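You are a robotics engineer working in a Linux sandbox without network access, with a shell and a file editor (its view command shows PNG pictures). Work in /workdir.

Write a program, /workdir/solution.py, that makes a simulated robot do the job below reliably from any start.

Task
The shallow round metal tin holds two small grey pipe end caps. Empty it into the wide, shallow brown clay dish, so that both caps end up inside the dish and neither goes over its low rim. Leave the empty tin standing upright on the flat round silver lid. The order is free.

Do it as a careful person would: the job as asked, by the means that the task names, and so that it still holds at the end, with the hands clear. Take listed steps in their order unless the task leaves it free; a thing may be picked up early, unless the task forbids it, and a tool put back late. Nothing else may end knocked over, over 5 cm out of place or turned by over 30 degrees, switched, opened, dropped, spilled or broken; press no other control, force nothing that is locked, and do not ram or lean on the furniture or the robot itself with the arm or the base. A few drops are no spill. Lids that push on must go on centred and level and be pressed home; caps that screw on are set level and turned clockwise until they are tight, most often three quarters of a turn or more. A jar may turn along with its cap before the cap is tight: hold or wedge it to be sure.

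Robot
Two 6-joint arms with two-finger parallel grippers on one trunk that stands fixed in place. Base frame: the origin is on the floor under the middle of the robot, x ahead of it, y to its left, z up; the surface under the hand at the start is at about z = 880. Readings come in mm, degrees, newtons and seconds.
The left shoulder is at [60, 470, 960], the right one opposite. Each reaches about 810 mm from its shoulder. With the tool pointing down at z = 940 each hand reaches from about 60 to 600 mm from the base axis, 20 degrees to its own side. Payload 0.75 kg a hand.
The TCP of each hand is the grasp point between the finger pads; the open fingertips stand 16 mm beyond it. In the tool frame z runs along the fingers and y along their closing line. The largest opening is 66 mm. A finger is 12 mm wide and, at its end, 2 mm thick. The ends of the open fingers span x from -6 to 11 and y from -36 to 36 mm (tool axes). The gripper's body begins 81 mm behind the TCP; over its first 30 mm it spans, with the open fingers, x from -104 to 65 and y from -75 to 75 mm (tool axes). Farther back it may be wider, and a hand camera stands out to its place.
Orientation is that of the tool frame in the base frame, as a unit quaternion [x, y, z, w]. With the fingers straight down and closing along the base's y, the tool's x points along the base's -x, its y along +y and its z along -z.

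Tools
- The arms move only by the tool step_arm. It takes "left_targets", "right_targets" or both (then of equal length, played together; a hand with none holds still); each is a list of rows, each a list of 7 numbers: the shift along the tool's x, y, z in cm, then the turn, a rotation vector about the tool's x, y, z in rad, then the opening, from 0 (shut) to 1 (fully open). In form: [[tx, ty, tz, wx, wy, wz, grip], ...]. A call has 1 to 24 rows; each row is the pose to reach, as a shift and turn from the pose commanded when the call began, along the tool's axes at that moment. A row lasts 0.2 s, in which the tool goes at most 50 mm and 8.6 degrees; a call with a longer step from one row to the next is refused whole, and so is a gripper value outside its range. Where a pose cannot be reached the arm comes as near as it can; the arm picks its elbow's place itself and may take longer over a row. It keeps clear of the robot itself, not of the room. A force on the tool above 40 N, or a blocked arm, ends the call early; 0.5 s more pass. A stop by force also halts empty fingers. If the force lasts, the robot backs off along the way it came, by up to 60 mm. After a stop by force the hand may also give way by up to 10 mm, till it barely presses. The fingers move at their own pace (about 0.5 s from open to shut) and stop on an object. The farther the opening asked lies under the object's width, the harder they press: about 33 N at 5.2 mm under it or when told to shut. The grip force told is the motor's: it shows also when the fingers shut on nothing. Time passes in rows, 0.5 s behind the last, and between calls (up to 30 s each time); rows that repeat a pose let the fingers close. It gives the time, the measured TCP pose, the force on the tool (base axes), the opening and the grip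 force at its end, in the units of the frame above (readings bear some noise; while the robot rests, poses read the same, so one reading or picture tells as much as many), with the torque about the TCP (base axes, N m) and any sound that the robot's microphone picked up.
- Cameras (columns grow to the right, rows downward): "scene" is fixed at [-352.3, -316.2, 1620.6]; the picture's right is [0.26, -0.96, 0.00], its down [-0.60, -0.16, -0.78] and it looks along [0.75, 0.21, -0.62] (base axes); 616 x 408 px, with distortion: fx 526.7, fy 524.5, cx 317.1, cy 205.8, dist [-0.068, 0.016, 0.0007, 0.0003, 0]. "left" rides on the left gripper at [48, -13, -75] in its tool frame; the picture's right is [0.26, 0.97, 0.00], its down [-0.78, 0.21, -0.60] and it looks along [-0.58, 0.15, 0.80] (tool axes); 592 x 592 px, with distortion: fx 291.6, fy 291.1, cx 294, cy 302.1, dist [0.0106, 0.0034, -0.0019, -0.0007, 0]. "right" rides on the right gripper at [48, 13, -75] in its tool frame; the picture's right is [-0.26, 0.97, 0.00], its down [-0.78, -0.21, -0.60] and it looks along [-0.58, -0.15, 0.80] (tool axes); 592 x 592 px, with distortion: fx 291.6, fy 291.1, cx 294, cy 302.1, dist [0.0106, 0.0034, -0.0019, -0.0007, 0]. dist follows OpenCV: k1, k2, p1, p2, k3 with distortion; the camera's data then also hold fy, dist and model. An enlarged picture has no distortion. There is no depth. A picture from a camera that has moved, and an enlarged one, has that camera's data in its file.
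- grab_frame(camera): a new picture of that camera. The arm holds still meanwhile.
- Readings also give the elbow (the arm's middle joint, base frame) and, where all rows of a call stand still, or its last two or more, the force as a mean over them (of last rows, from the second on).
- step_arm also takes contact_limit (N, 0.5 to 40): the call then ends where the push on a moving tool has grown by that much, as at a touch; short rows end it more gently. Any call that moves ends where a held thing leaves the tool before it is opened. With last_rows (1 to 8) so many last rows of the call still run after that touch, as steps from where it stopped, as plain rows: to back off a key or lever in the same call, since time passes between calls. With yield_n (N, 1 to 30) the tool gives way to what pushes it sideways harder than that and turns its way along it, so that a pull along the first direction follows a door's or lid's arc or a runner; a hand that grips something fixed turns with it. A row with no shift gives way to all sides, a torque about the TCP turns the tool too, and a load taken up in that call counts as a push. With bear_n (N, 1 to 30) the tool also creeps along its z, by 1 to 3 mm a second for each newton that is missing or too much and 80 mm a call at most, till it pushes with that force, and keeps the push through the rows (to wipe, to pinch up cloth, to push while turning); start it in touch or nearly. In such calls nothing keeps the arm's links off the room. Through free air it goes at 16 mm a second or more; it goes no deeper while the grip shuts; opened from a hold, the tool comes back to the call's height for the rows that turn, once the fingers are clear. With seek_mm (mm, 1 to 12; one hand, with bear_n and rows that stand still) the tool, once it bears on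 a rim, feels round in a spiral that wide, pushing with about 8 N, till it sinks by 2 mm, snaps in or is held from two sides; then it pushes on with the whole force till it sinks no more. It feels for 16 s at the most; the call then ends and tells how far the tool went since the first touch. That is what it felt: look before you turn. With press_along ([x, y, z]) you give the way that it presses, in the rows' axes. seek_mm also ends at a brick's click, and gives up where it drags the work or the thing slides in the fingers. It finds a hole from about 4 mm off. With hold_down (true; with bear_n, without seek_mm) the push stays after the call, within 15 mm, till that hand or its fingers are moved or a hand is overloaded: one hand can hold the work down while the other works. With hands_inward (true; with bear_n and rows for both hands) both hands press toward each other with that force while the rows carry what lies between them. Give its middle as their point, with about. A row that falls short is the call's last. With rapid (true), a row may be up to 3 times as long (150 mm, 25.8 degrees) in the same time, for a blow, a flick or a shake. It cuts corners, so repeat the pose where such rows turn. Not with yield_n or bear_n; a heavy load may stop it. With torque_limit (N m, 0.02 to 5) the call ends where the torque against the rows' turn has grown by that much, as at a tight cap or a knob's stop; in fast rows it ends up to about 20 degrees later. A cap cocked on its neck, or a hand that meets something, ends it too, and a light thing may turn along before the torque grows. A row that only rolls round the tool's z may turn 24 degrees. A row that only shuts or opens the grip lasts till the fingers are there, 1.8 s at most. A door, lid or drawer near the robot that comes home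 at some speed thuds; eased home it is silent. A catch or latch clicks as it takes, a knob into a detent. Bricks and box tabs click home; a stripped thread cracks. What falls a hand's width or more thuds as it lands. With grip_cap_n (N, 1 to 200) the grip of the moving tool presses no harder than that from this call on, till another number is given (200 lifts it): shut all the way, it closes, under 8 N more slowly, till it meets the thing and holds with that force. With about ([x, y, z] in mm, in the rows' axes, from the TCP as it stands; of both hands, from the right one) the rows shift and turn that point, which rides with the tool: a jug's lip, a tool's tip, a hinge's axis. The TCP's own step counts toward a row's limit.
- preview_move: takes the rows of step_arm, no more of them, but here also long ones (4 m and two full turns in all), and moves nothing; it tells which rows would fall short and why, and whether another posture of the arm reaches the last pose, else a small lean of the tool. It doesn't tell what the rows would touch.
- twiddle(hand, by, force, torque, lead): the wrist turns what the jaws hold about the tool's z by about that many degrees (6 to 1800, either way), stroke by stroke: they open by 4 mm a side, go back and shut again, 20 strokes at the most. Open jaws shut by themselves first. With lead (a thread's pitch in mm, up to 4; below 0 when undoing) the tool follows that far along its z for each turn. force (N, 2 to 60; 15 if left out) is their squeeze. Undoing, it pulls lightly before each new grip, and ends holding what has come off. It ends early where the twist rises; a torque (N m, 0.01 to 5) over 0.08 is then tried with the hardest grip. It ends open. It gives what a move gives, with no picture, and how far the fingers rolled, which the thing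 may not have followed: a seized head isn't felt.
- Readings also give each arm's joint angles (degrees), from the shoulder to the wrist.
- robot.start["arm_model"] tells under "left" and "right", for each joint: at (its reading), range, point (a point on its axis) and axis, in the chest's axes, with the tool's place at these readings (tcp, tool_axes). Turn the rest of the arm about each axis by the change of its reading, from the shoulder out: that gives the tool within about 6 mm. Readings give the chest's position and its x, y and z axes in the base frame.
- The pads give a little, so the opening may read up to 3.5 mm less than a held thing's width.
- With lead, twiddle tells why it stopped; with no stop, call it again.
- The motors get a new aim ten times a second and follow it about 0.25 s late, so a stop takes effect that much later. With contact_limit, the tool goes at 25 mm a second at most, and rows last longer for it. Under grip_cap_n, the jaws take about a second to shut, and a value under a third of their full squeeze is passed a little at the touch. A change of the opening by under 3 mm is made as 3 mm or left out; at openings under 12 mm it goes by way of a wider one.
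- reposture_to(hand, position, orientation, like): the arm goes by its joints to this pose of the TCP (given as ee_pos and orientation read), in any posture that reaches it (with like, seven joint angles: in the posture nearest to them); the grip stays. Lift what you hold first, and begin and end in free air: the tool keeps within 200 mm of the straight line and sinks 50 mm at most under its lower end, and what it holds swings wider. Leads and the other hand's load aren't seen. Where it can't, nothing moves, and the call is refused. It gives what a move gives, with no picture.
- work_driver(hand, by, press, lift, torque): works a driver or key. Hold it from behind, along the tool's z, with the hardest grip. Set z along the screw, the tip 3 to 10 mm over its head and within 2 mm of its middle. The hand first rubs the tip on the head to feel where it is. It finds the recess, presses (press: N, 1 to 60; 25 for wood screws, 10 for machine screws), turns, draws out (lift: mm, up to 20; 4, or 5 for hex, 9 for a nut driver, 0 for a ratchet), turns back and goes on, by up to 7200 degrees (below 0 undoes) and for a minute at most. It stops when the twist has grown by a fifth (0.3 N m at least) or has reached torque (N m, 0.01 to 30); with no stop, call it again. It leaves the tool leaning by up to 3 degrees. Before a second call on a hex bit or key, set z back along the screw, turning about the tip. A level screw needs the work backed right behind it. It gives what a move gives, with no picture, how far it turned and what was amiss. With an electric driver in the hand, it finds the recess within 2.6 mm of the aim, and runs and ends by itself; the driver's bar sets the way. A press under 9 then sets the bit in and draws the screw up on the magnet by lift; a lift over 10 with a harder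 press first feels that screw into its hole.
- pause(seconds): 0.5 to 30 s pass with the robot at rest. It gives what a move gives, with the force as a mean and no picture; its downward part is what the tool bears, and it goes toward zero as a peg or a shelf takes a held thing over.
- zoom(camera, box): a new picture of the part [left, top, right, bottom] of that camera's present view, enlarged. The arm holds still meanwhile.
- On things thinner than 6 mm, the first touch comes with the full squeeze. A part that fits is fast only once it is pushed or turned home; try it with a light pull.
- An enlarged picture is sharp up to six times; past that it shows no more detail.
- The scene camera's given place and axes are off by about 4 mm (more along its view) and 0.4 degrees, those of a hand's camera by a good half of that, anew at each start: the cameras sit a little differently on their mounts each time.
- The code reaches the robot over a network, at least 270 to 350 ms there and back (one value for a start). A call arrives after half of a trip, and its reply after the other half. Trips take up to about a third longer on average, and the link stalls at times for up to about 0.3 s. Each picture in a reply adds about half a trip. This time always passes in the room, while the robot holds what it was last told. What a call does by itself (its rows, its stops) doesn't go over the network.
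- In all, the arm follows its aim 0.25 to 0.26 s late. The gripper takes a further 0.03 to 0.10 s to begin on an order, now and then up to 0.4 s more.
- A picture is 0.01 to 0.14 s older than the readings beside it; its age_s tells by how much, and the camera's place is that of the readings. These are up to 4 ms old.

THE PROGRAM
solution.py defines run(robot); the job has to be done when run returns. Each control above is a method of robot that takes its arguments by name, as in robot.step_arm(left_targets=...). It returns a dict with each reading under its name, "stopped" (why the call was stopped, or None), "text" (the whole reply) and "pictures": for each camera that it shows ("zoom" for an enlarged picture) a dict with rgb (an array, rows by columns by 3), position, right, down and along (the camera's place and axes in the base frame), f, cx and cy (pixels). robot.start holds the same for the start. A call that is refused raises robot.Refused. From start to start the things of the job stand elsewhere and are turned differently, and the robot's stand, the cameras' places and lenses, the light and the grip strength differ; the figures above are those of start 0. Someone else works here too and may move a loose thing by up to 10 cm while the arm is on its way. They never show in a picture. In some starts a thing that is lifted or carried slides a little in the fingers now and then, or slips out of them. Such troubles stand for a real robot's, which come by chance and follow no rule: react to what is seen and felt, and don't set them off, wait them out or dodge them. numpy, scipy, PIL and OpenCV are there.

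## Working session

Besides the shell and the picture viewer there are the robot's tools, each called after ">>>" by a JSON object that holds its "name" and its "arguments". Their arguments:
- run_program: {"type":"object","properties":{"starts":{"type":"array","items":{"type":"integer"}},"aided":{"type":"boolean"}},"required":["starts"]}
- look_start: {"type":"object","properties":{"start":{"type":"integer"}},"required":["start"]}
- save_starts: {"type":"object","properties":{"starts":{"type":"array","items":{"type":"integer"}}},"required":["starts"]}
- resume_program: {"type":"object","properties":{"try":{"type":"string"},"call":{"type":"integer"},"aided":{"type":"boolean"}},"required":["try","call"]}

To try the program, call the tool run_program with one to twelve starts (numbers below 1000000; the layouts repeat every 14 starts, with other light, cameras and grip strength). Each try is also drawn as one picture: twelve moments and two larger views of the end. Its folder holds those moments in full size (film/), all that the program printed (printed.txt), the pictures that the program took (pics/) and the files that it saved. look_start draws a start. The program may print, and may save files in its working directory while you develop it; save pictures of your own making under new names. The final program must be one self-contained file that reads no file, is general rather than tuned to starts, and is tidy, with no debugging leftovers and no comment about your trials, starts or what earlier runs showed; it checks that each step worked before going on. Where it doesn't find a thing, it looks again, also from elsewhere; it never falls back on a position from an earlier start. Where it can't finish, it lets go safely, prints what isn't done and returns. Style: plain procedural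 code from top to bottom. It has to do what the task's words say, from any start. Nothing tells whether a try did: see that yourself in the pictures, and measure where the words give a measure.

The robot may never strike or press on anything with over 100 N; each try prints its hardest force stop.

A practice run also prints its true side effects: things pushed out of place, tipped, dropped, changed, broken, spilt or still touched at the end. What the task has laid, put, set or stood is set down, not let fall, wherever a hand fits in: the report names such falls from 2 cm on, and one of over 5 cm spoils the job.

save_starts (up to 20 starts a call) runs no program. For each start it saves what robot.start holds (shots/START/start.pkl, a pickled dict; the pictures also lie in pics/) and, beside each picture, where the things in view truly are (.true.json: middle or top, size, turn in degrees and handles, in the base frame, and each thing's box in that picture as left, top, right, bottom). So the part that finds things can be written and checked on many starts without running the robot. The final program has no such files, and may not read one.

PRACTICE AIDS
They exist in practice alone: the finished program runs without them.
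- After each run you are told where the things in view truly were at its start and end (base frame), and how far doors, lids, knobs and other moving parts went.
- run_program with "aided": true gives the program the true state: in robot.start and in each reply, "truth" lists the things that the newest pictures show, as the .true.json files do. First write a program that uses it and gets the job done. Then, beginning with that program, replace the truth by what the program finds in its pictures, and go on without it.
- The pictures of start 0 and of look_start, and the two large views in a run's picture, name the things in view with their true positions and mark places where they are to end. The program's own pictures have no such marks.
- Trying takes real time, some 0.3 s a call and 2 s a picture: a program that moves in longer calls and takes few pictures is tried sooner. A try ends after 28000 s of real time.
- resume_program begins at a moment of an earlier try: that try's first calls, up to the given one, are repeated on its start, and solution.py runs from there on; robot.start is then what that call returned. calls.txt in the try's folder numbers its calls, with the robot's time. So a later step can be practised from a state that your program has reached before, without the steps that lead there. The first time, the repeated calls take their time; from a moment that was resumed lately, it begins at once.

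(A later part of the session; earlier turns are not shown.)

View /workdir/pics/m0.png

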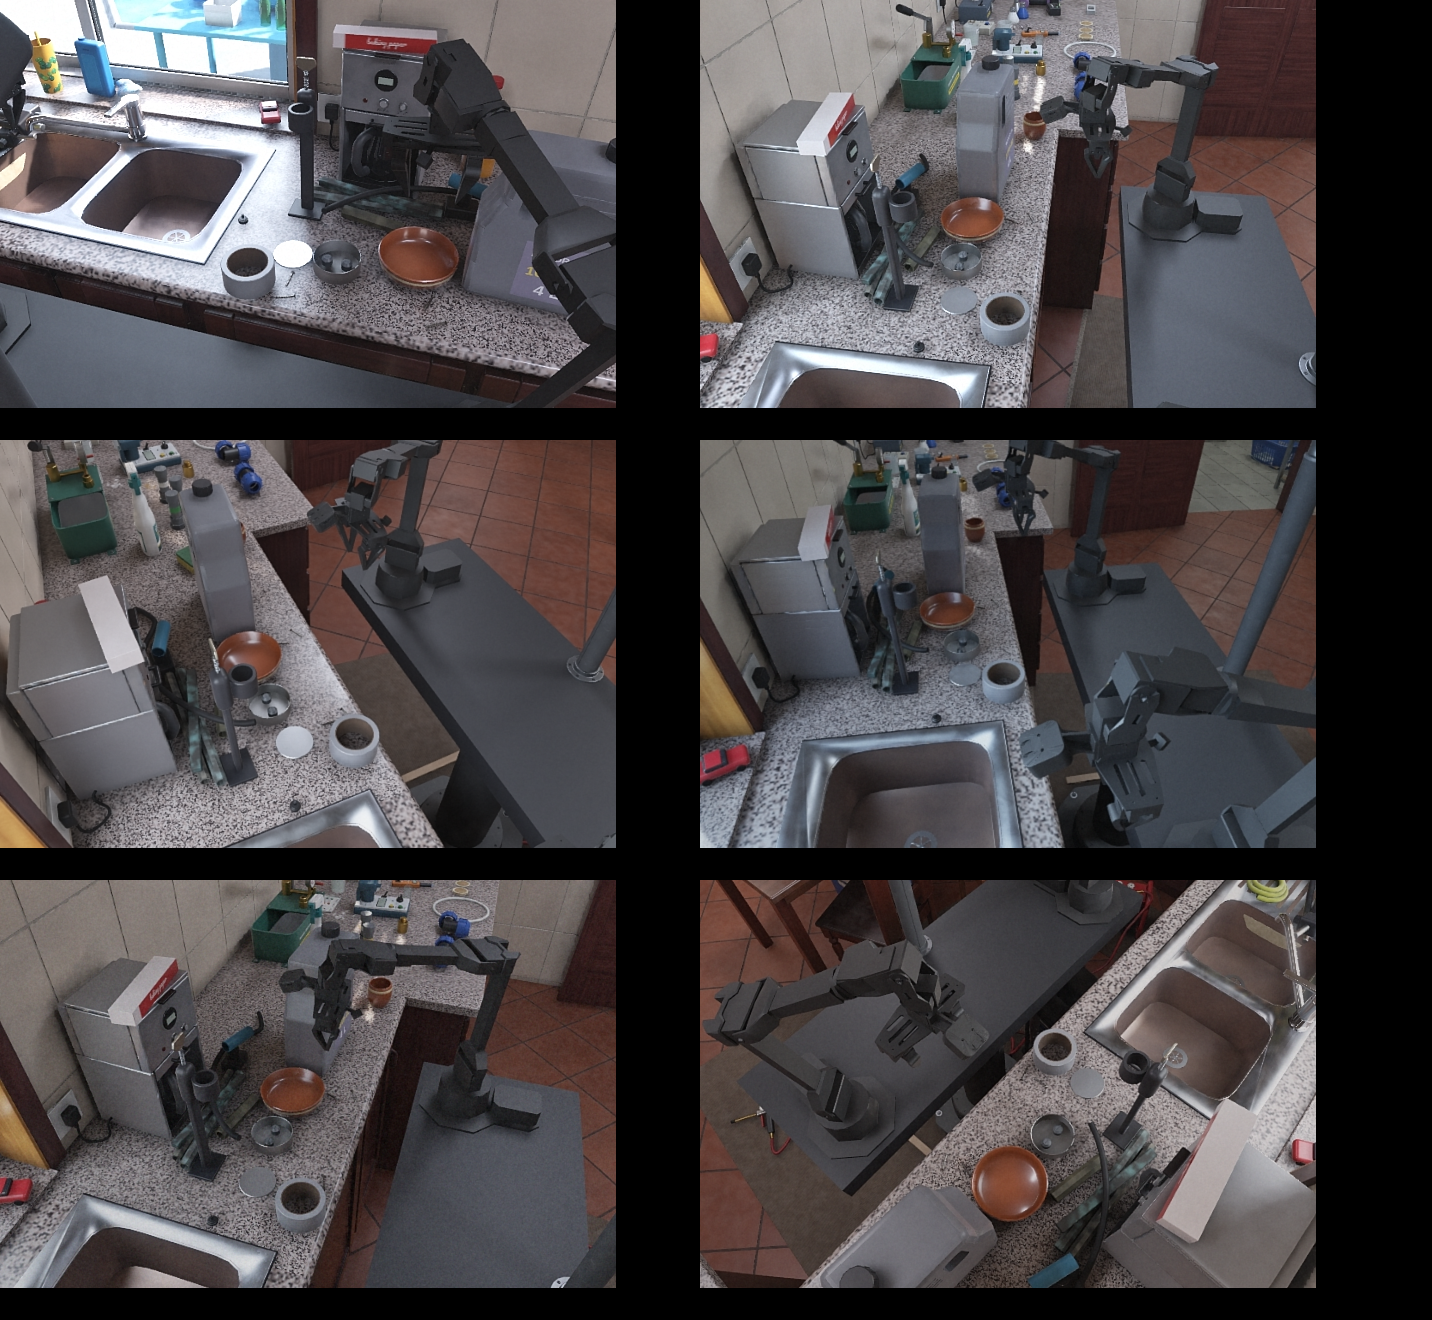

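View /workdir/pics/m1.png

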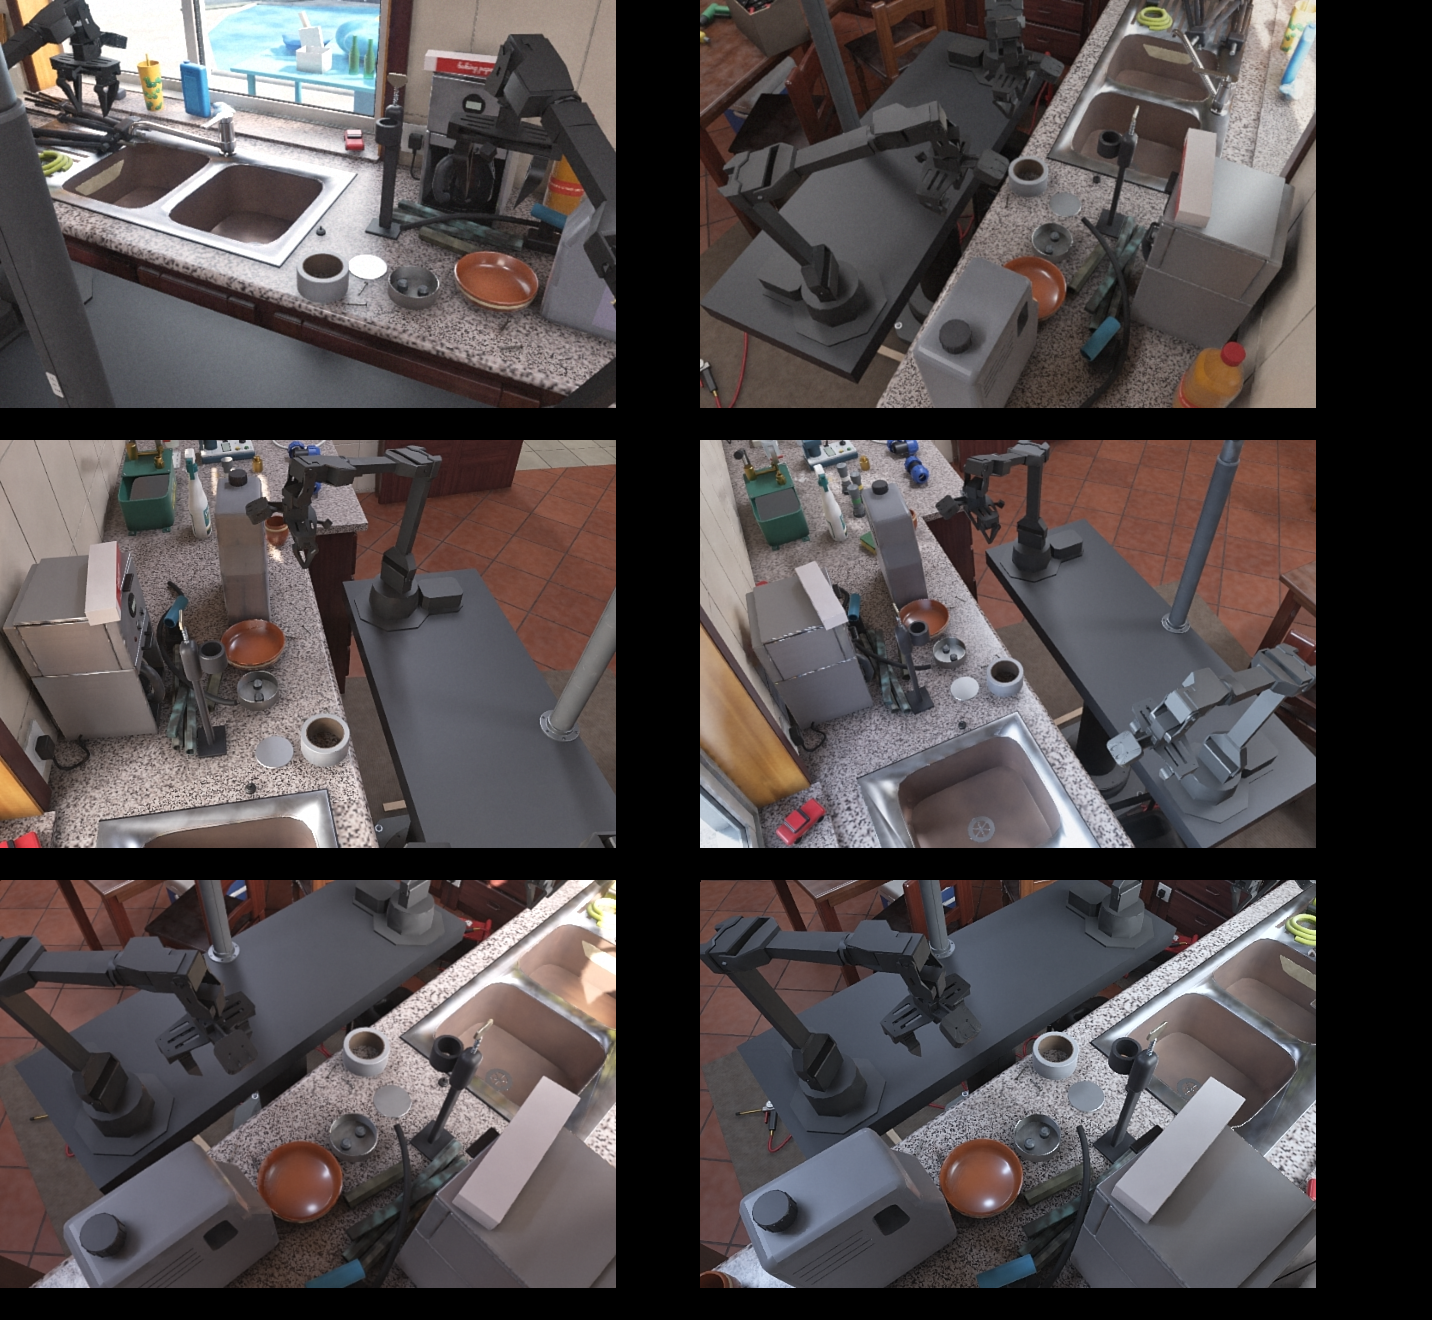

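View /workdir/pics/m2.png

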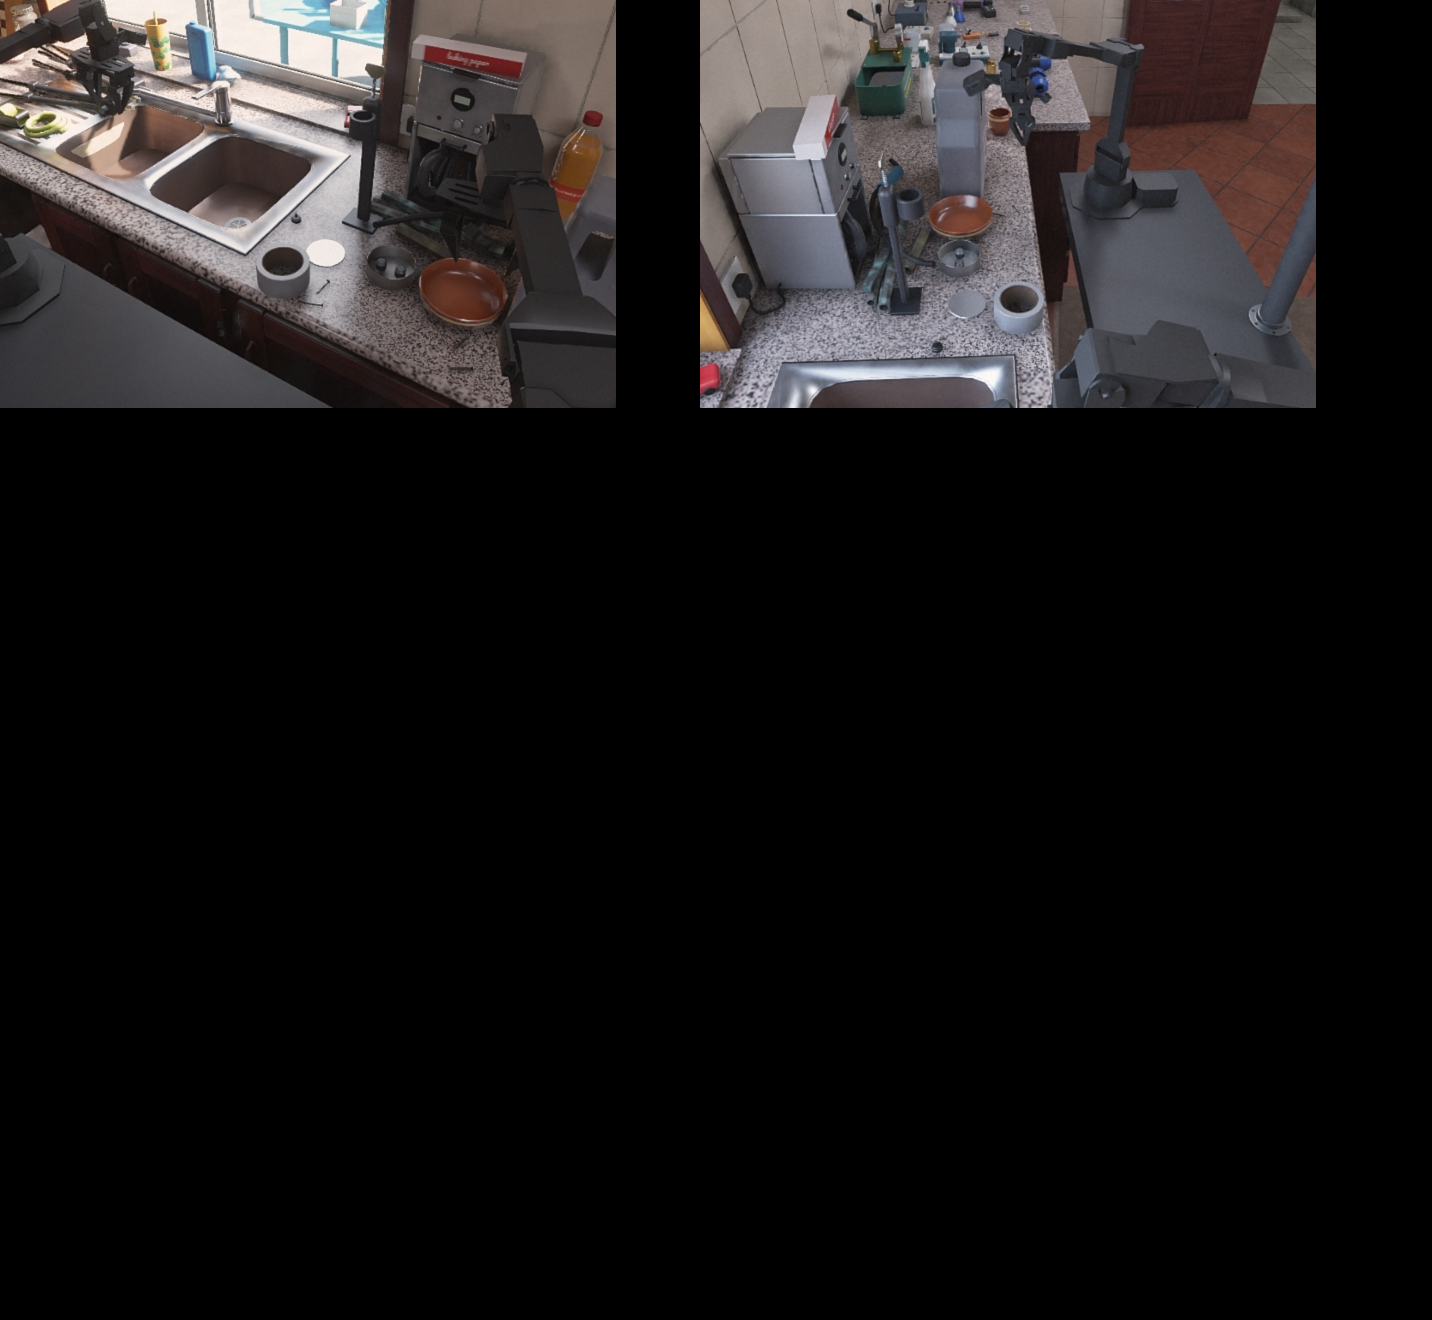

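```bash
cd /workdir; mkdir -p dev; cat > dev/base.py <<'E'
import numpy as np, pickle, cv2
from scipy.spatial.transform import Rotation as Rot
np.set_printoptions(precision=1, suppress=True, linewidth=200)
LOG=[]
ST={}
def meas(r): return np.array(r['right_ee_pos'],float), Rot.from_quat(r['right_orientation']).as_matrix()
def rz(d): return Rot.from_euler('z',d,degrees=True).as_matrix()
def ry(d): return Rot.from_euler('y',d,degrees=True).as_matrix()
def rx(d): return Rot.from_euler('x',d,degrees=True).as_matrix()
DOWN=np.diag([-1.,1,-1])
def init(robot):
    ST['p'],ST['R']=meas(robot.start); ST['g']=1.0; ST['r']=robot.start
    LOG.append(('start',robot.start))
def note(tag,r,pr=True):
    LOG.append((tag,r)); 
    if 'right_ee_pos' in r:
        ST['r']=r
        p,R=meas(r)
        if pr: print(tag,'t',r['clock'],'p',p,'p-cmd',p-ST['p'],'rot',np.degrees(Rot.from_matrix(R@ST['R'].T).as_rotvec()),'F',r['right_ft_force'],'op',r['right_opening'],r['right_finger_force'],'q',r['right_joint angles'],r['stopped'])
    return r
def path(robot,poses,g=None,tag='go',hold=0,**kw):
    r=None
    if g is not None: ST['g']=g
    poses=list(poses)+[poses[-1]]*hold
    for i in range(0,len(poses),24):
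        rows=[]
        for p,R in poses[i:i+24]:
            rows.append([*(ST['R'].T@(p-ST['p'])/10),*Rot.from_matrix(ST['R'].T@R).as_rotvec(),ST['g']])
        r=robot.step_arm(right_targets=[[float(v) for v in x] for x in rows],**kw)
        ST['p'],ST['R']=poses[i:i+24][-1]
        note(tag,r)
        if r['stopped']: print(r['text']); break
    return r
def line(p0,R0,p,R,mm=25,deg=6):
    w=Rot.from_matrix(R0.T@R).as_rotvec()
    n=int(max(1,np.ceil(np.linalg.norm(p-p0)/mm),np.ceil(np.degrees(np.linalg.norm(w))/deg)))
    return [(p0+(p-p0)*k/n,R0@Rot.from_rotvec(w*k/n).as_matrix()) for k in range(1,n+1)]
def go(robot,p,R=None,g=None,mm=25,deg=6,tag='go',**kw):
    p=np.array(p,float); R=ST['R'] if R is None else R
    return path(robot,line(ST['p'],ST['R'],p,R,mm,deg),g,tag,**kw)
def proj(cam,P):
    P=np.atleast_2d(P)-cam['position']
    x=P@cam['right']/(P@cam['along']); y=P@cam['down']/(P@cam['along'])
    if 'dist' in cam and cam['dist'] is not None:
        k1,k2,p1,p2,k3=cam['dist']; r2=x*x+y*y; s=1+k1*r2+k2*r2**2+k3*r2**3
        x,y=x*s+2*p1*x*y+p2*(r2+2*x*x), y*s+p1*(r2+2*y*y)+2*p2*x*y
    return np.c_[cam['f']*x+cam['cx'],cam.get('fy',cam['f'])*y+cam['cy']]
def thing(r,name):
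    t=r['truth']
    if isinstance(t,dict): t=t.get('things',t)
    return [np.array(x['centre']) for x in t if x['name']==name]
def zoom_at(robot,P,half,tag='zoom'):
    c=robot.start['pictures']['scene']; u,v=proj(c,P)[0]
    return note(tag,robot.zoom(camera='scene',box=[int(max(0,u-half)),int(max(0,v-half)),int(min(615,u+half)),int(min(407,v+half))]),False)
def save(): pickle.dump(LOG,open('log.pkl','wb'))
E
cat > dev/e1.py <<'E'
def run(robot):
    init(robot)
    print(type(robot.start['truth']), str(robot.start['truth'])[:300])
    tin=thing(robot.start,'pad tin')[0]; dish=thing(robot.start,'clay dish')[0]; lid=thing(robot.start,'tin lid')[0]
    r=zoom_at(robot,tin,45); print(r['text']); print({k:(v if k!='rgb' else v.shape) for k,v in r['pictures']['zoom'].items()}, r.keys())
    zoom_at(robot,dish,50)
    zoom_at(robot,ST['p']+[0,0,70],80)
    r=go(robot,[tin[0]-60,tin[1]-20,1050],DOWN); print(r['text']); print(r['pictures'].keys())
    r=note('pic',robot.grab_frame(camera='right')); print(r['text'])
    zoom_at(robot,ST['p']+[0,0,70],80)
    r=go(robot,[tin[0]-60,tin[1]-20,1050],rz(-90)@DOWN,deg=8)
    r=note('pic',robot.grab_frame(camera='right'))
    zoom_at(robot,ST['p']+[0,0,70],80)
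    r=go(robot,[tin[0]-60,tin[1]-20,1050],DOWN,deg=8)
    r=go(robot,[tin[0]-40,tin[1]-0,960],DOWN,g=0.3)
    r=note('pic',robot.grab_frame(camera='right'))
    zoom_at(robot,ST['p']+[0,0,70],80)
    r=note('pause',robot.pause(seconds=1)); print(r['text'])
    r=robot.preview_move(right_targets=[[0,0,-5,0,0,0,1],[-30,0,-5,0,0,0,1]]); print(r)
    save()
E
cat dev/base.py dev/e1.py > solution.py
```

```text
(no output)
```

>>> {"name": "run_program", "arguments": {"starts": [4], "aided": true}}

```text
start 4: the program ran to its end; ended at 17 s after 15 calls; force stops 0; side effects: none; picture: runs/002_start4/film.png
truly, at the start (base frame, mm): pipe end cap middle [460.0, -150.0, 893.0], turned -90.0 degrees; clay dish middle [460.0, -310.0, 898.0], turned -90.0 degrees; pipe end cap middle [460.0, -190.0, 893.0], turned -90.0 degrees; pad tin middle [460.0, -170.0, 895.0], turned -90.0 degrees; tin lid middle [447.0, -48.0, 882.0], turned -167.0 degrees; forty millimetre deck screw middle [366.0, -343.0, 883.0], turned -20.0 degrees; forty millimetre deck screw middle [318.0, -361.0, 883.0], turned -60.0 degrees; motor oil can middle [455.0, -515.0, 1047.0], turned -94.0 degrees; tap spout middle [632.0, 569.0, 976.0], turned to -40.0 degrees (shut -60.0, open 60.0); rusty nipple middle [559.0, -204.0, 894.0], turned -102.0 degrees; coffee maker stop button middle [671.0, -230.0, 1112.0], slid to -0.0 (shut 0.0, open 4.0); forty millimetre deck screw middle [312.0, -85.0, 883.0], turned -72.0 degrees; forty millimetre deck screw middle [355.0, -80.0, 883.0], turned -5.0 degrees; pole clamp middle [553.0, -55.0, 1059.0], turned -90.0 degrees; brew button middle [673.0, -190.0, 1112.0], slid to -0.0 (shut 0.0, open 4.0); black hose middle [638.0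, -346.0, 913.0]
truly, at the end (base frame, mm): pipe end cap middle [460.0, -150.0, 893.0], turned -90.0 degrees; clay dish middle [460.0, -310.0, 898.0], turned -90.0 degrees; pipe end cap middle [460.0, -190.0, 893.0], turned -90.0 degrees; pad tin middle [460.0, -170.0, 895.0], turned -90.0 degrees; tin lid middle [447.0, -48.0, 882.0], turned -167.0 degrees; forty millimetre deck screw middle [355.0, -80.0, 883.0], turned -5.0 degrees; forty millimetre deck screw middle [312.0, -85.0, 883.0], turned -72.0 degrees; rusty nipple middle [559.0, -204.0, 894.0], turned -102.0 degrees; duct tape middle [336.0, -7.0, 905.0], turned -90.0 degrees; pole clamp middle [553.0, -55.0, 1059.0], turned -90.0 degrees; forty millimetre deck screw middle [366.0, -343.0, 883.0], turned -20.0 degrees; old pipe middle [614.0, -188.0, 892.0], turned -89.0 degrees; corroded flat bar middle [621.0, -190.0, 912.0], turned -102.0 degrees; corroded pipe middle [641.0, -195.0, 891.0], turned -89.0 degrees; forty millimetre deck screw middle [318.0, -361.0, 883.0], turned -60.0 degrees; drip emitter middle [496.0, 69.0, 890.0], turned -90.0 degrees
truly, parts that move: tap spout turns from -60 (shut) to 60 (open) degrees: -40 at the start, -40 to -40 on the way, -40 at the end; coffee maker stop button slides from 0 (shut) to 4 (open) mm: -0 at the start, -0 to -0 on the way, -0 at the end; brew button slides from 0 (shut) to 4 (open) mm: -0 at the start, -0 to -0 on the way, -0 at the end
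d fall short': 'row 2 (row 2: the arm is stretched; short by 197.0 mm and 0.0 degrees; no clear posture reaches the last pose from here)', 'truth': [{'name': 'pipe end cap', 'centre': [460.0, -150.0, 893.0], 'size': [21.0, 21.0, 18.0], 'yaw': -90.0, 'tilt': 0, 'foot_top_z': [884.0, 902.0]}, {'name': 'clay dish', 'centre': [460.0, -310.0, 898.0], 'size': [156.0, 148.0, 37.0], 'yaw': -90.0, 'tilt': 0, 'foot_top_z': [880.0, 917.0]}, {'name': 'pipe end cap', 'centre': [460.0, -190.0, 893.0], 'size': [21.0, 21.0, 18.0], 'yaw': -90.0, 'tilt': 0, 'foot_top_z': [884.0, 902.0]}, {'name': 'pad tin', 'centre': [460.0, -170.0, 895.0], 'size': [94.0, 94.0, 30.0], 'yaw': -90.0, 'tilt': 0, 'foot_top_z': [880.0, 910.0]}, {'name': 'tin lid', 'centre': [447.0, -48.0, 882.0], 'size': [80.0, 80.0, 4.0], 'yaw': -167.0, 'tilt': 0, 'foot_top_z': [880.0, 884.0]}, {'name': 'forty millimetre deck screw', 'centre': [355.0, -80.0, 883.0], 'size': [40.0, 7.0, 8.0], 'yaw': -5.0, 'tilt': 30, 'foot_top_z': [878.0, 889.0]}, {'name': 'forty millimetre deck screw', 'centre': [312.0, -85.0, 883.0], 'size': [40.0, 7.0, 8.0], 'yaw': -72.0, 'tilt': 30, 'foot_top_z': [878.0, 889.0]}, {'name': 'rusty nipple', 'centre': [559.0, -204.0, 894.0], 'size': [140.0, 30.0, 30.0], 'yaw': -102.0, 'tilt': 22, 'foot_top_z': [874.0, 913.0]}, {'name': 'duct tape', 'centre': [336.0, -7.0, 905.0], 'size': [100.0, 95.0, 50.0], 'yaw': -90.0, 'tilt': 0, 'foot_top_z': [880.0, 930.0]}, {'name': 'pole clamp', 'centre': [553.0, -55.0, 1059.0], 'size': [75.0, 91.0, 359.0], 'yaw': -90.0, 'tilt': 0, 'foot_top_z': [880.0, 1239.0]}, {'name': 'forty millimetre deck screw', 'centre': [366.0, -343.0, 883.0], 'size': [40.0, 7.0, 8.0], 'yaw': -20.0, 'tilt': 30, 'foot_top_z': [878.0, 889.0]}, {'name': 'old pipe', 'centre': [614.0, -188.0, 892.0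], 'size': [315.0, 26.0, 26.0], 'yaw': -89.0, 'tilt': 22, 'foot_top_z': [875.0, 909.0]}, {'name': 'corroded flat bar', 'centre': [621.0, -190.0, 912.0], 'size': [260.0, 22.0, 16.0], 'yaw': -102.0, 'tilt': 4, 'foot_top_z': [901.0, 923.0]}, {'name': 'corroded pipe', 'centre': [641.0, -195.0, 891.0], 'size': [300.0, 24.0, 24.0], 'yaw': -89.0, 'tilt': 22, 'foot_top_z': [875.0, 907.0]}, {'name': 'forty millimetre deck screw', 'centre': [318.0, -361.0, 883.0], 'size': [40.0, 7.0, 8.0], 'yaw': -60.0, 'tilt': 30, 'foot_top_z': [878.0, 889.0]}, {'name': 'drip emitter', 'centre': [496.0, 69.0, 890.0], 'size': [22.0, 21.0, 21.0], 'yaw': -90.0, 'tilt': 0, 'foot_top_z': [880.0, 901.0]}], 'pictures': {}}
```

```bash
cd /workdir; ls runs runs/002_start4 runs/002_start4/pics; cut -c1-420 runs/002_start4/printed.txt | head -120
```

```text
runs:
002_start4

runs/002_start4:
calls.txt
film
film.png
log.pkl
pics
printed.txt
solution.py

runs/002_start4/pics:
000_left.json
000_left.png
000_right.json
000_right.png
000_scene.json
000_scene.png
001_zoom.json
001_zoom.png
002_zoom.json
002_zoom.png
003_zoom.json
003_zoom.png
005_right.json
005_right.png
006_zoom.json
006_zoom.png
009_right.json
009_right.png
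010_zoom.json
010_zoom.png
014_right.json
014_right.png
015_zoom.json
015_zoom.png
<class 'list'> [{'name': 'pipe end cap', 'centre': [460.0, -150.0, 893.0], 'size': [21.0, 21.0, 18.0], 'yaw': -90.0, 'tilt': 0, 'foot_top_z': [884.0, 902.0]}, {'name': 'clay dish', 'centre': [460.0, -310.0, 898.0], 'size': [156.0, 148.0, 37.0], 'yaw': -90.0, 'tilt': 0, 'foot_top_z': [880.0, 917.0]}, {'name': 'pipe
4.52 times; it has an f, cx and cy of its own
{'position': array([ 125.8,  555.5, 1798. ]), 'right': array([-1. , -0.3,  0. ]), 'down': array([-0.2,  0.7, -0.7]), 'along': array([ 0.2, -0.7, -0.7]), 'f': 2383.0, 'cx': 517.3, 'cy': -14.5, 'age_s': 0.021, 'rgb': (411, 616, 3)} dict_keys(['stopped', 'text', '4.52 times; it has an f, cx and cy of its own', 'truth', 'pictures'])
go t 3.4 p [ 397.4 -192.6 1052. ] p-cmd [-2.6 -2.6  2. ] rot [-0.2  0.1  0.1] F [-11.4, -11.0, -6.1] op 66.0 0.1 q [39.5, 15.6, 0.0, 70.8, -0.1, 93.8, 39.4] None
clock: 3.4
left_ee_pos: [396.6, 470.3, 1100.0]
left_orientation: [0.0, 1.0, -0.001, -0.005]
left_ft_force: [5.1, -0.9, 3.7]
left_torque: [0.13, 0.32, 0.02]
left_opening: 66.0
left_finger_force: 0.1
left_joint angles: [-0.1, -3.5, 0.0, 86.5, 0.1, 97.7, -0.2]
left_elbow: [100.8, 469.9, 1263.0]
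right_ee_pos: [397.4, -192.6, 1052.0]
right_orientation: [-0.001, 1.0, -0.002, -0.001]
right_ft_force: [-11.4, -11.0, -6.1]
right_torque: [-0.19, 0.32, 0.06]
right_opening: 66.0
right_finger_force: 0.1
right_joint angles: [39.5, 15.6, 0.0, 70.8, -0.1, 93.8, 39.4]
right_elbow: [167.1, -381.8, 1232.9]
right joints allow a turn about the tool's z of: [130.0, -210.0]
chest position: [-0.0, -0.1, 959.9]
chest axes: [[1.0, 0.0, 0.0], [0.0, 1.0, 0.0], [0.0, 0.0, 1.0]]
dict_keys([])
taken
go t 7.6 p [ 398.9 -190.9 1051.5] p-cmd [-1.1 -0.9  1.5] rot [ 0.  -0.2  0.6] F [-7.7, -5.2, -2.3] op 66.0 0.1 q [39.5, 15.9, 0.0, 70.5, 0.0, 93.6, 128.8] None
go t 11.8 p [ 399.8 -190.5 1050.9] p-cmd [-0.2 -0.5  0.9] rot [-0.2 -0.3 -0.6] F [5.1, 3.6, 7.0] op 66.0 0.1 q [39.6, 16.1, 0.0, 70.3, -0.3, 93.6, 40.0] None
go t 13.4 p [ 420.4 -169.7  967.3] p-cmd [0.4 0.3 7.3] rot [ 0.1 -0.5  0.1] F [2.5, 1.3, 5.4] op 19.5 0.0 q [39.9, 22.8, 0.0, 76.1, -0.2, 80.7, 39.8] None
pause t 16.1 p [ 420.  -169.8  965.3] p-cmd [0.  0.2 5.3] rot [ 0.1 -0.3  0.1] F [1.9, -0.2, 5.0] op 19.5 0.0 q [39.9, 22.9, 0.0, 76.3, -0.2, 80.4, 39.8] None
clock: 16.1
left_ee_pos: [396.8, 470.4, 1100.3]
left_orientation: [0.0, 1.0, -0.002, -0.004]
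left_ft_force: [0.4, 0.0, 0.1]
left_mean force: [-0.58, -0.39, -0.29]
left_torque: [0.08, 0.05, 0.06]
left_opening: 66.0
left_finger_force: 0.1
left_joint angles: [-0.2, -3.5, 0.0, 86.4, 0.2, 97.6, -0.2]
left_elbow: [100.8, 469.9, 1263.0]
right_ee_pos: [420.0, -169.8, 965.3]
right_orientation: [-0.001, 1.0, 0.001, 0.003]
right_ft_force: [1.9, -0.2, 5.0]
right_mean force: [1.48, 0.44, 5.34]
right_torque: [-0.14, 0.33, 0.03]
right_opening: 19.5
right_finger_force: 0.0
right_joint angles: [39.9, 22.9, 0.0, 76.3, -0.2, 80.4, 39.8]
right_elbow: [191.9, -360.0, 1212.9]
chest position: [-0.0, -0.1, 959.9]
chest axes: [[1.0, 0.0, 0.0], [0.0, 1.0, 0.0], [0.0, 0.0, 1.0]]
{'stopped': None, 'text': 'right hand would fall short: row 2 (row 2: the arm is stretched; short by 197.0 mm and 0.0 degrees; no clear posture reaches the last pose from here)', 'right hand would fall short': 'row 2 (row 2: the arm is stretched; short by 197.0 mm and 0.0 degrees; no clear posture reaches the last pose from here)', 'truth': [{'name': 'pipe end cap', 'centre': [460.0, -150.0, 893.0], 'size': [21.0, 21
```

```bash
cd /workdir; cat > dev/mont.py <<'E'
import sys
from PIL import Image, ImageDraw
def mont(files,out,cols=3,scale=1.0):
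    ims=[Image.open(f).convert('RGB') for f in files]
    ims=[i.resize((int(i.width*scale),int(i.height*scale))) for i in ims]
    w=max(i.width for i in ims); h=max(i.height for i in ims)
    W=Image.new('RGB',(w*cols,h*((len(ims)+cols-1)//cols)))
    for k,(i,f) in enumerate(zip(ims,files)):
        ImageDraw.Draw(i).text((3,3),f.split('/')[-1],fill=(255,255,0))
        W.paste(i,((k%cols)*w,(k//cols)*h))
    W.save(out)
if __name__=='__main__':
    mont(sys.argv[4:],sys.argv[1],int(sys.argv[2]),float(sys.argv[3]))
E
P=runs/002_start4/pics; python3 dev/mont.py pics/a.png 3 1 $P/*zoom.png;  python3 dev/mont.py pics/b.png 3 1 $P/005_right.png $P/009_right.png $P/014_right.png
```

```text
(no output)
```

View /workdir/pics/a.png

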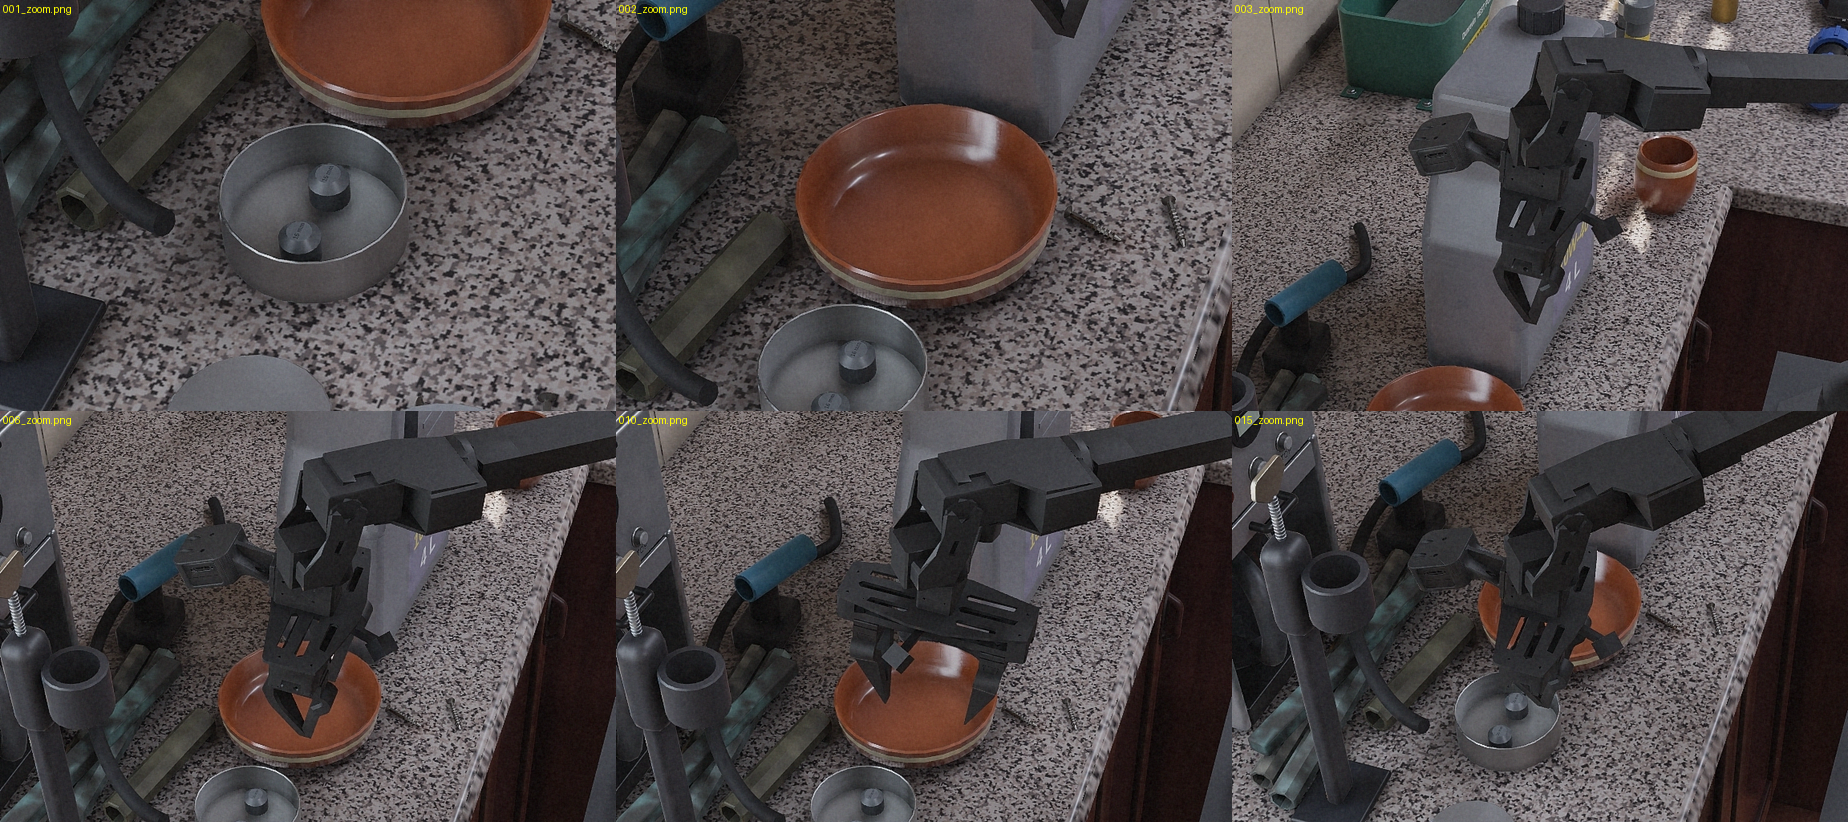

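View /workdir/pics/b.png

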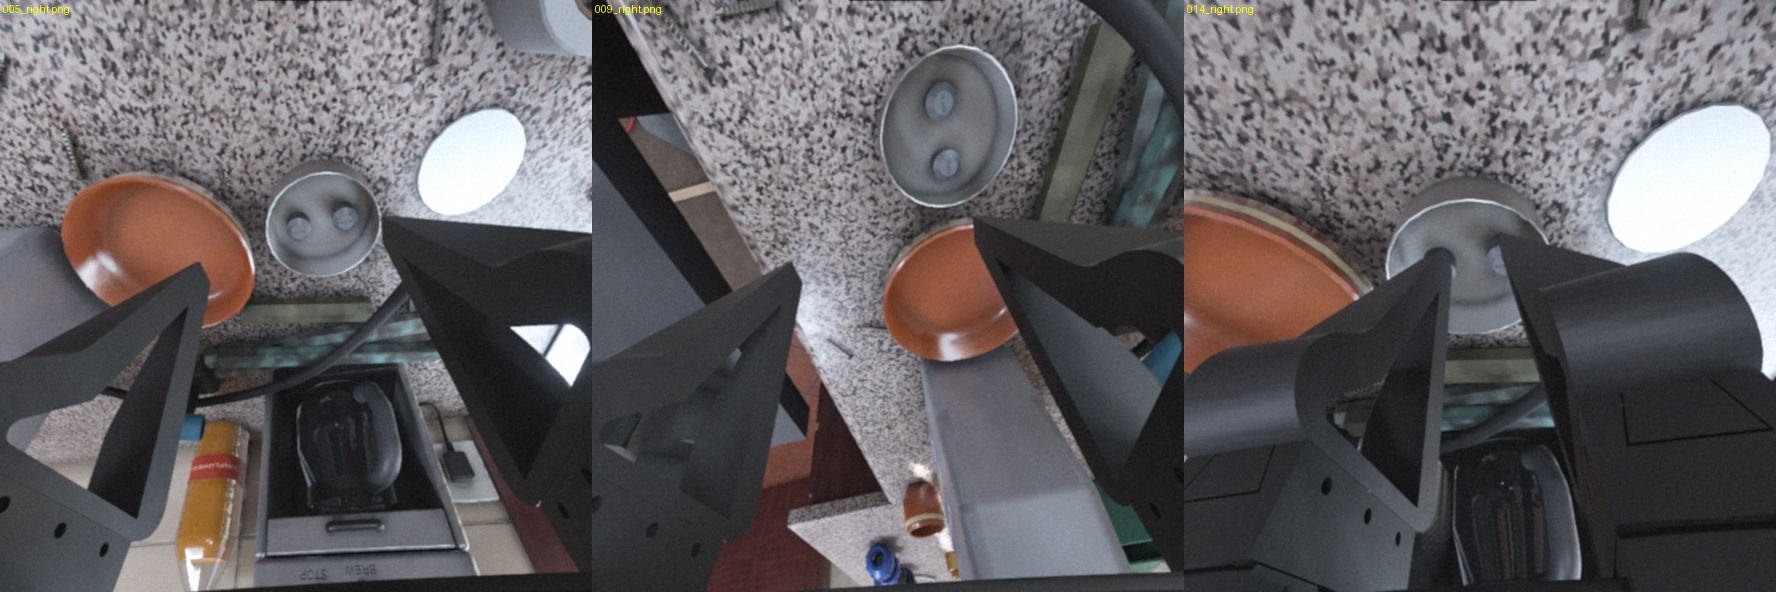

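```bash
cd /workdir; cat > dev/loc.py <<'E'
import numpy as np, cv2
from scipy.spatial.transform import Rotation as Rot
from scipy.optimize import least_squares
TOP=880.0
def axes(cam): return np.array([cam['right'],cam['down'],cam['along']],float)
def project(cam,P):
    Q=(np.asarray(P,float)-cam['position'])@axes(cam).T
    z=np.where(Q[...,2]>1,Q[...,2],np.nan)
    x,y=Q[...,0]/z,Q[...,1]/z
    r2=x*x+y*y
    if 'dist' in cam:
        k1,k2,p1,p2,k3=cam['dist']; s=1+r2*(k1+r2*(k2+r2*k3))
        x,y=x*s+2*p1*x*y+p2*(r2+2*x*x), y*s+p1*(r2+2*y*y)+2*p2*x*y
    return np.stack([cam['f']*x+cam['cx'],cam.get('fy',cam['f'])*y+cam['cy']],-1)
def sample(img,uv):
    uv=np.nan_to_num(uv,nan=-9).clip(-9,9999).astype(np.float32)
    ok=(uv[...,0]>=0)&(uv[...,1]>=0)&(uv[...,0]<=img.shape[1]-1)&(uv[...,1]<=img.shape[0]-1)
    return cv2.remap(img,uv,None,cv2.INTER_LINEAR,borderMode=cv2.BORDER_REPLICATE),ok
def grid(lo,hi,z,step=1.0):
    X,Y=np.meshgrid(np.arange(lo[0],hi[0],step),np.arange(lo[1],hi[1],step))
    return np.stack([X,Y,np.full_like(X,z)],-1)
def speckle(cam,G):
    g,ok=sample(cam['rgb'].astype(np.float32).mean(2),project(cam,G))
    g=np.log(g+10)
    return (cv2.GaussianBlur(g,(0,0),0.8)-cv2.GaussianBlur(g,(0,0),4))*ok,ok
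def make_map(cams,lo,hi):
    G=grid(lo,hi,TOP); S=np.zeros(G.shape[:2],np.float32); N=S.copy()
    for c in cams:
        s,ok=speckle(c,G); S+=s; N+=ok
    return {'G':G,'img':S/np.maximum(N,1)}
def moved(cam,v):
    A=axes(cam)@Rot.from_rotvec(v[3:]).as_matrix().T
    return dict(cam,position=cam['position']+v[:3],right=A[0],down=A[1],along=A[2])
def matches(M,cam,reach,half=14,stride=16,least=0.5):
    s,ok=speckle(cam,M['G']); H,W=s.shape; src=[];dst=[]
    for i in range(half,H-half,stride):
        for j in range(half,W-half,stride):
            t=s[i-half:i+half+1,j-half:j+half+1]
            if not ok[i-half:i+half+1,j-half:j+half+1].all() or np.median(np.abs(t))<0.02: continue
            i0,j0=max(0,i-half-reach),max(0,j-half-reach)
            c=cv2.matchTemplate(M['img'][i0:i+half+reach+1,j0:j+half+reach+1],t,cv2.TM_CCOEFF_NORMED)
            a,b=np.unravel_index(c.argmax(),c.shape)
            if c[a,b]<least or not(0<a<c.shape[0]-1 and 0<b<c.shape[1]-1): continue
            da=0.5*(c[a-1,b]-c[a+1,b])/(c[a-1,b]-2*c[a,b]+c[a+1,b]-1e-9)
            db=0.5*(c[a,b-1]-c[a,b+1])/(c[a,b-1]-2*c[a,b]+c[a,b+1]-1e-9)
            src.append(M['G'][i,j]); dst.append(M['G'][i0+a+half,j0+b+half]+[db,da,0])
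    return np.array(src),np.array(dst)
def locate(M,cam,verbose=False):
    c=cam
    for reach,tol in((45,3.0),(8,1.5),(4,1.0)):
        src,dst=matches(M,c,reach)
        if len(src)<8: return None
        H,inl=cv2.findHomography(src[:,:2],dst[:,:2],cv2.RANSAC,tol)
        if H is None: return None
        inl=inl.ravel()>0
        uv=project(c,src[inl])
        f=lambda v:(project(moved(c,v),dst[inl])-uv).ravel()
        o=least_squares(f,np.zeros(6),x_scale=[1,1,1,.005,.005,.005],loss='soft_l1')
        c=moved(c,o.x)
        if verbose: print('   ',len(src),inl.sum(),np.sqrt(np.mean(o.fun**2)).round(2))
    c['n']=inl.sum(); c['rms']=np.sqrt(np.mean(o.fun**2))
    cov=np.linalg.inv(o.jac.T@o.jac)*c['rms']**2; c['sd']=np.sqrt(np.diag(cov))
    return c
def true_tool(cam,c,p,R):
    E=axes(c).T@np.linalg.inv(axes(cam).T)
    E=Rot.from_matrix(E).as_matrix()
    return c['position']+E@(p-cam['position']),E@R,E
E
cat > dev/t1.py <<'E'
import sys; sys.path.insert(0,'dev')
from loc import *
import pickle,time
np.set_printoptions(precision=2,suppress=True,linewidth=200)
L=pickle.load(open(sys.argv[1]+'/log.pkl','rb'))
zs=[r['pictures']['zoom'] for t,r in L if 'zoom' in r['pictures']]
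M=make_map(zs[:2],(250,-450),(650,100))
last=None
for t,r in L:
    if 'right_ee_pos' in r: last=r
    if 'right' in r['pictures']:
        cam=r['pictures']['right']; t0=time.time(); c=locate(M,cam,True)
        if c is None: print(t,'fail'); continue
        p=np.array(last['right_ee_pos']); R=Rot.from_quat(last['right_orientation']).as_matrix()
        pt,Rt,E=true_tool(cam,c,p,R)
        print(t,time.time()-t0,p,'dp',pt-p,'rot',np.degrees(Rot.from_matrix(E).as_rotvec()),c['sd'][:3],np.degrees(c['sd'][3:]),'cam in tool',R.T@(cam['position']-p), list(r.keys())[:5])
E
python3 dev/t1.py runs/002_start4
```

```text
    245 161 0.32
    183 176 0.24
    183 181 0.25
start 0.6399285793304443 [ 366.6 -311.1 1104.1] dp [-4.48 10.68  5.19] rot [-1.59 -5.4   1.15] [0.13 0.16 0.08] [0.03 0.03 0.01] cam in tool [ 47.42  12.45 -74.34] ['stopped', 'text', 'clock', 'left_ee_pos', 'left_orientation']
    224 129 0.55
    162 143 0.24
    152 143 0.22
pic 0.6793351173400879 [ 397.4 -192.6 1052. ] dp [-5.95 14.85  4.96] rot [-0.4  -5.49  1.5 ] [0.1  0.12 0.07] [0.03 0.02 0.01] cam in tool [ 47.02  12.9  -74.06] ['stopped', 'text', 'taken', 'truth', 'pictures']
    241 163 0.36
    202 179 0.16
    188 175 0.13
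pic 0.6278088092803955 [ 398.9 -190.9 1051.5] dp [-1.82 15.29  5.57] rot [-0.41 -5.29  1.52] [0.07 0.06 0.04] [0.01 0.01 0.  ] cam in tool [ 47.36  13.05 -74.36] ['stopped', 'text', 'taken', 'truth', 'pictures']
    103 54 0.68
    66 58 0.37
    63 57 0.2
pic 0.47278523445129395 [ 420.4 -169.7  967.3] dp [-7.01 16.23  4.98] rot [-0.48 -5.57  2.34] [0.14 0.12 0.06] [0.04 0.05 0.01] cam in tool [ 47.49  12.34 -73.26] ['stopped', 'text', 'taken', 'truth', 'pictures']
```

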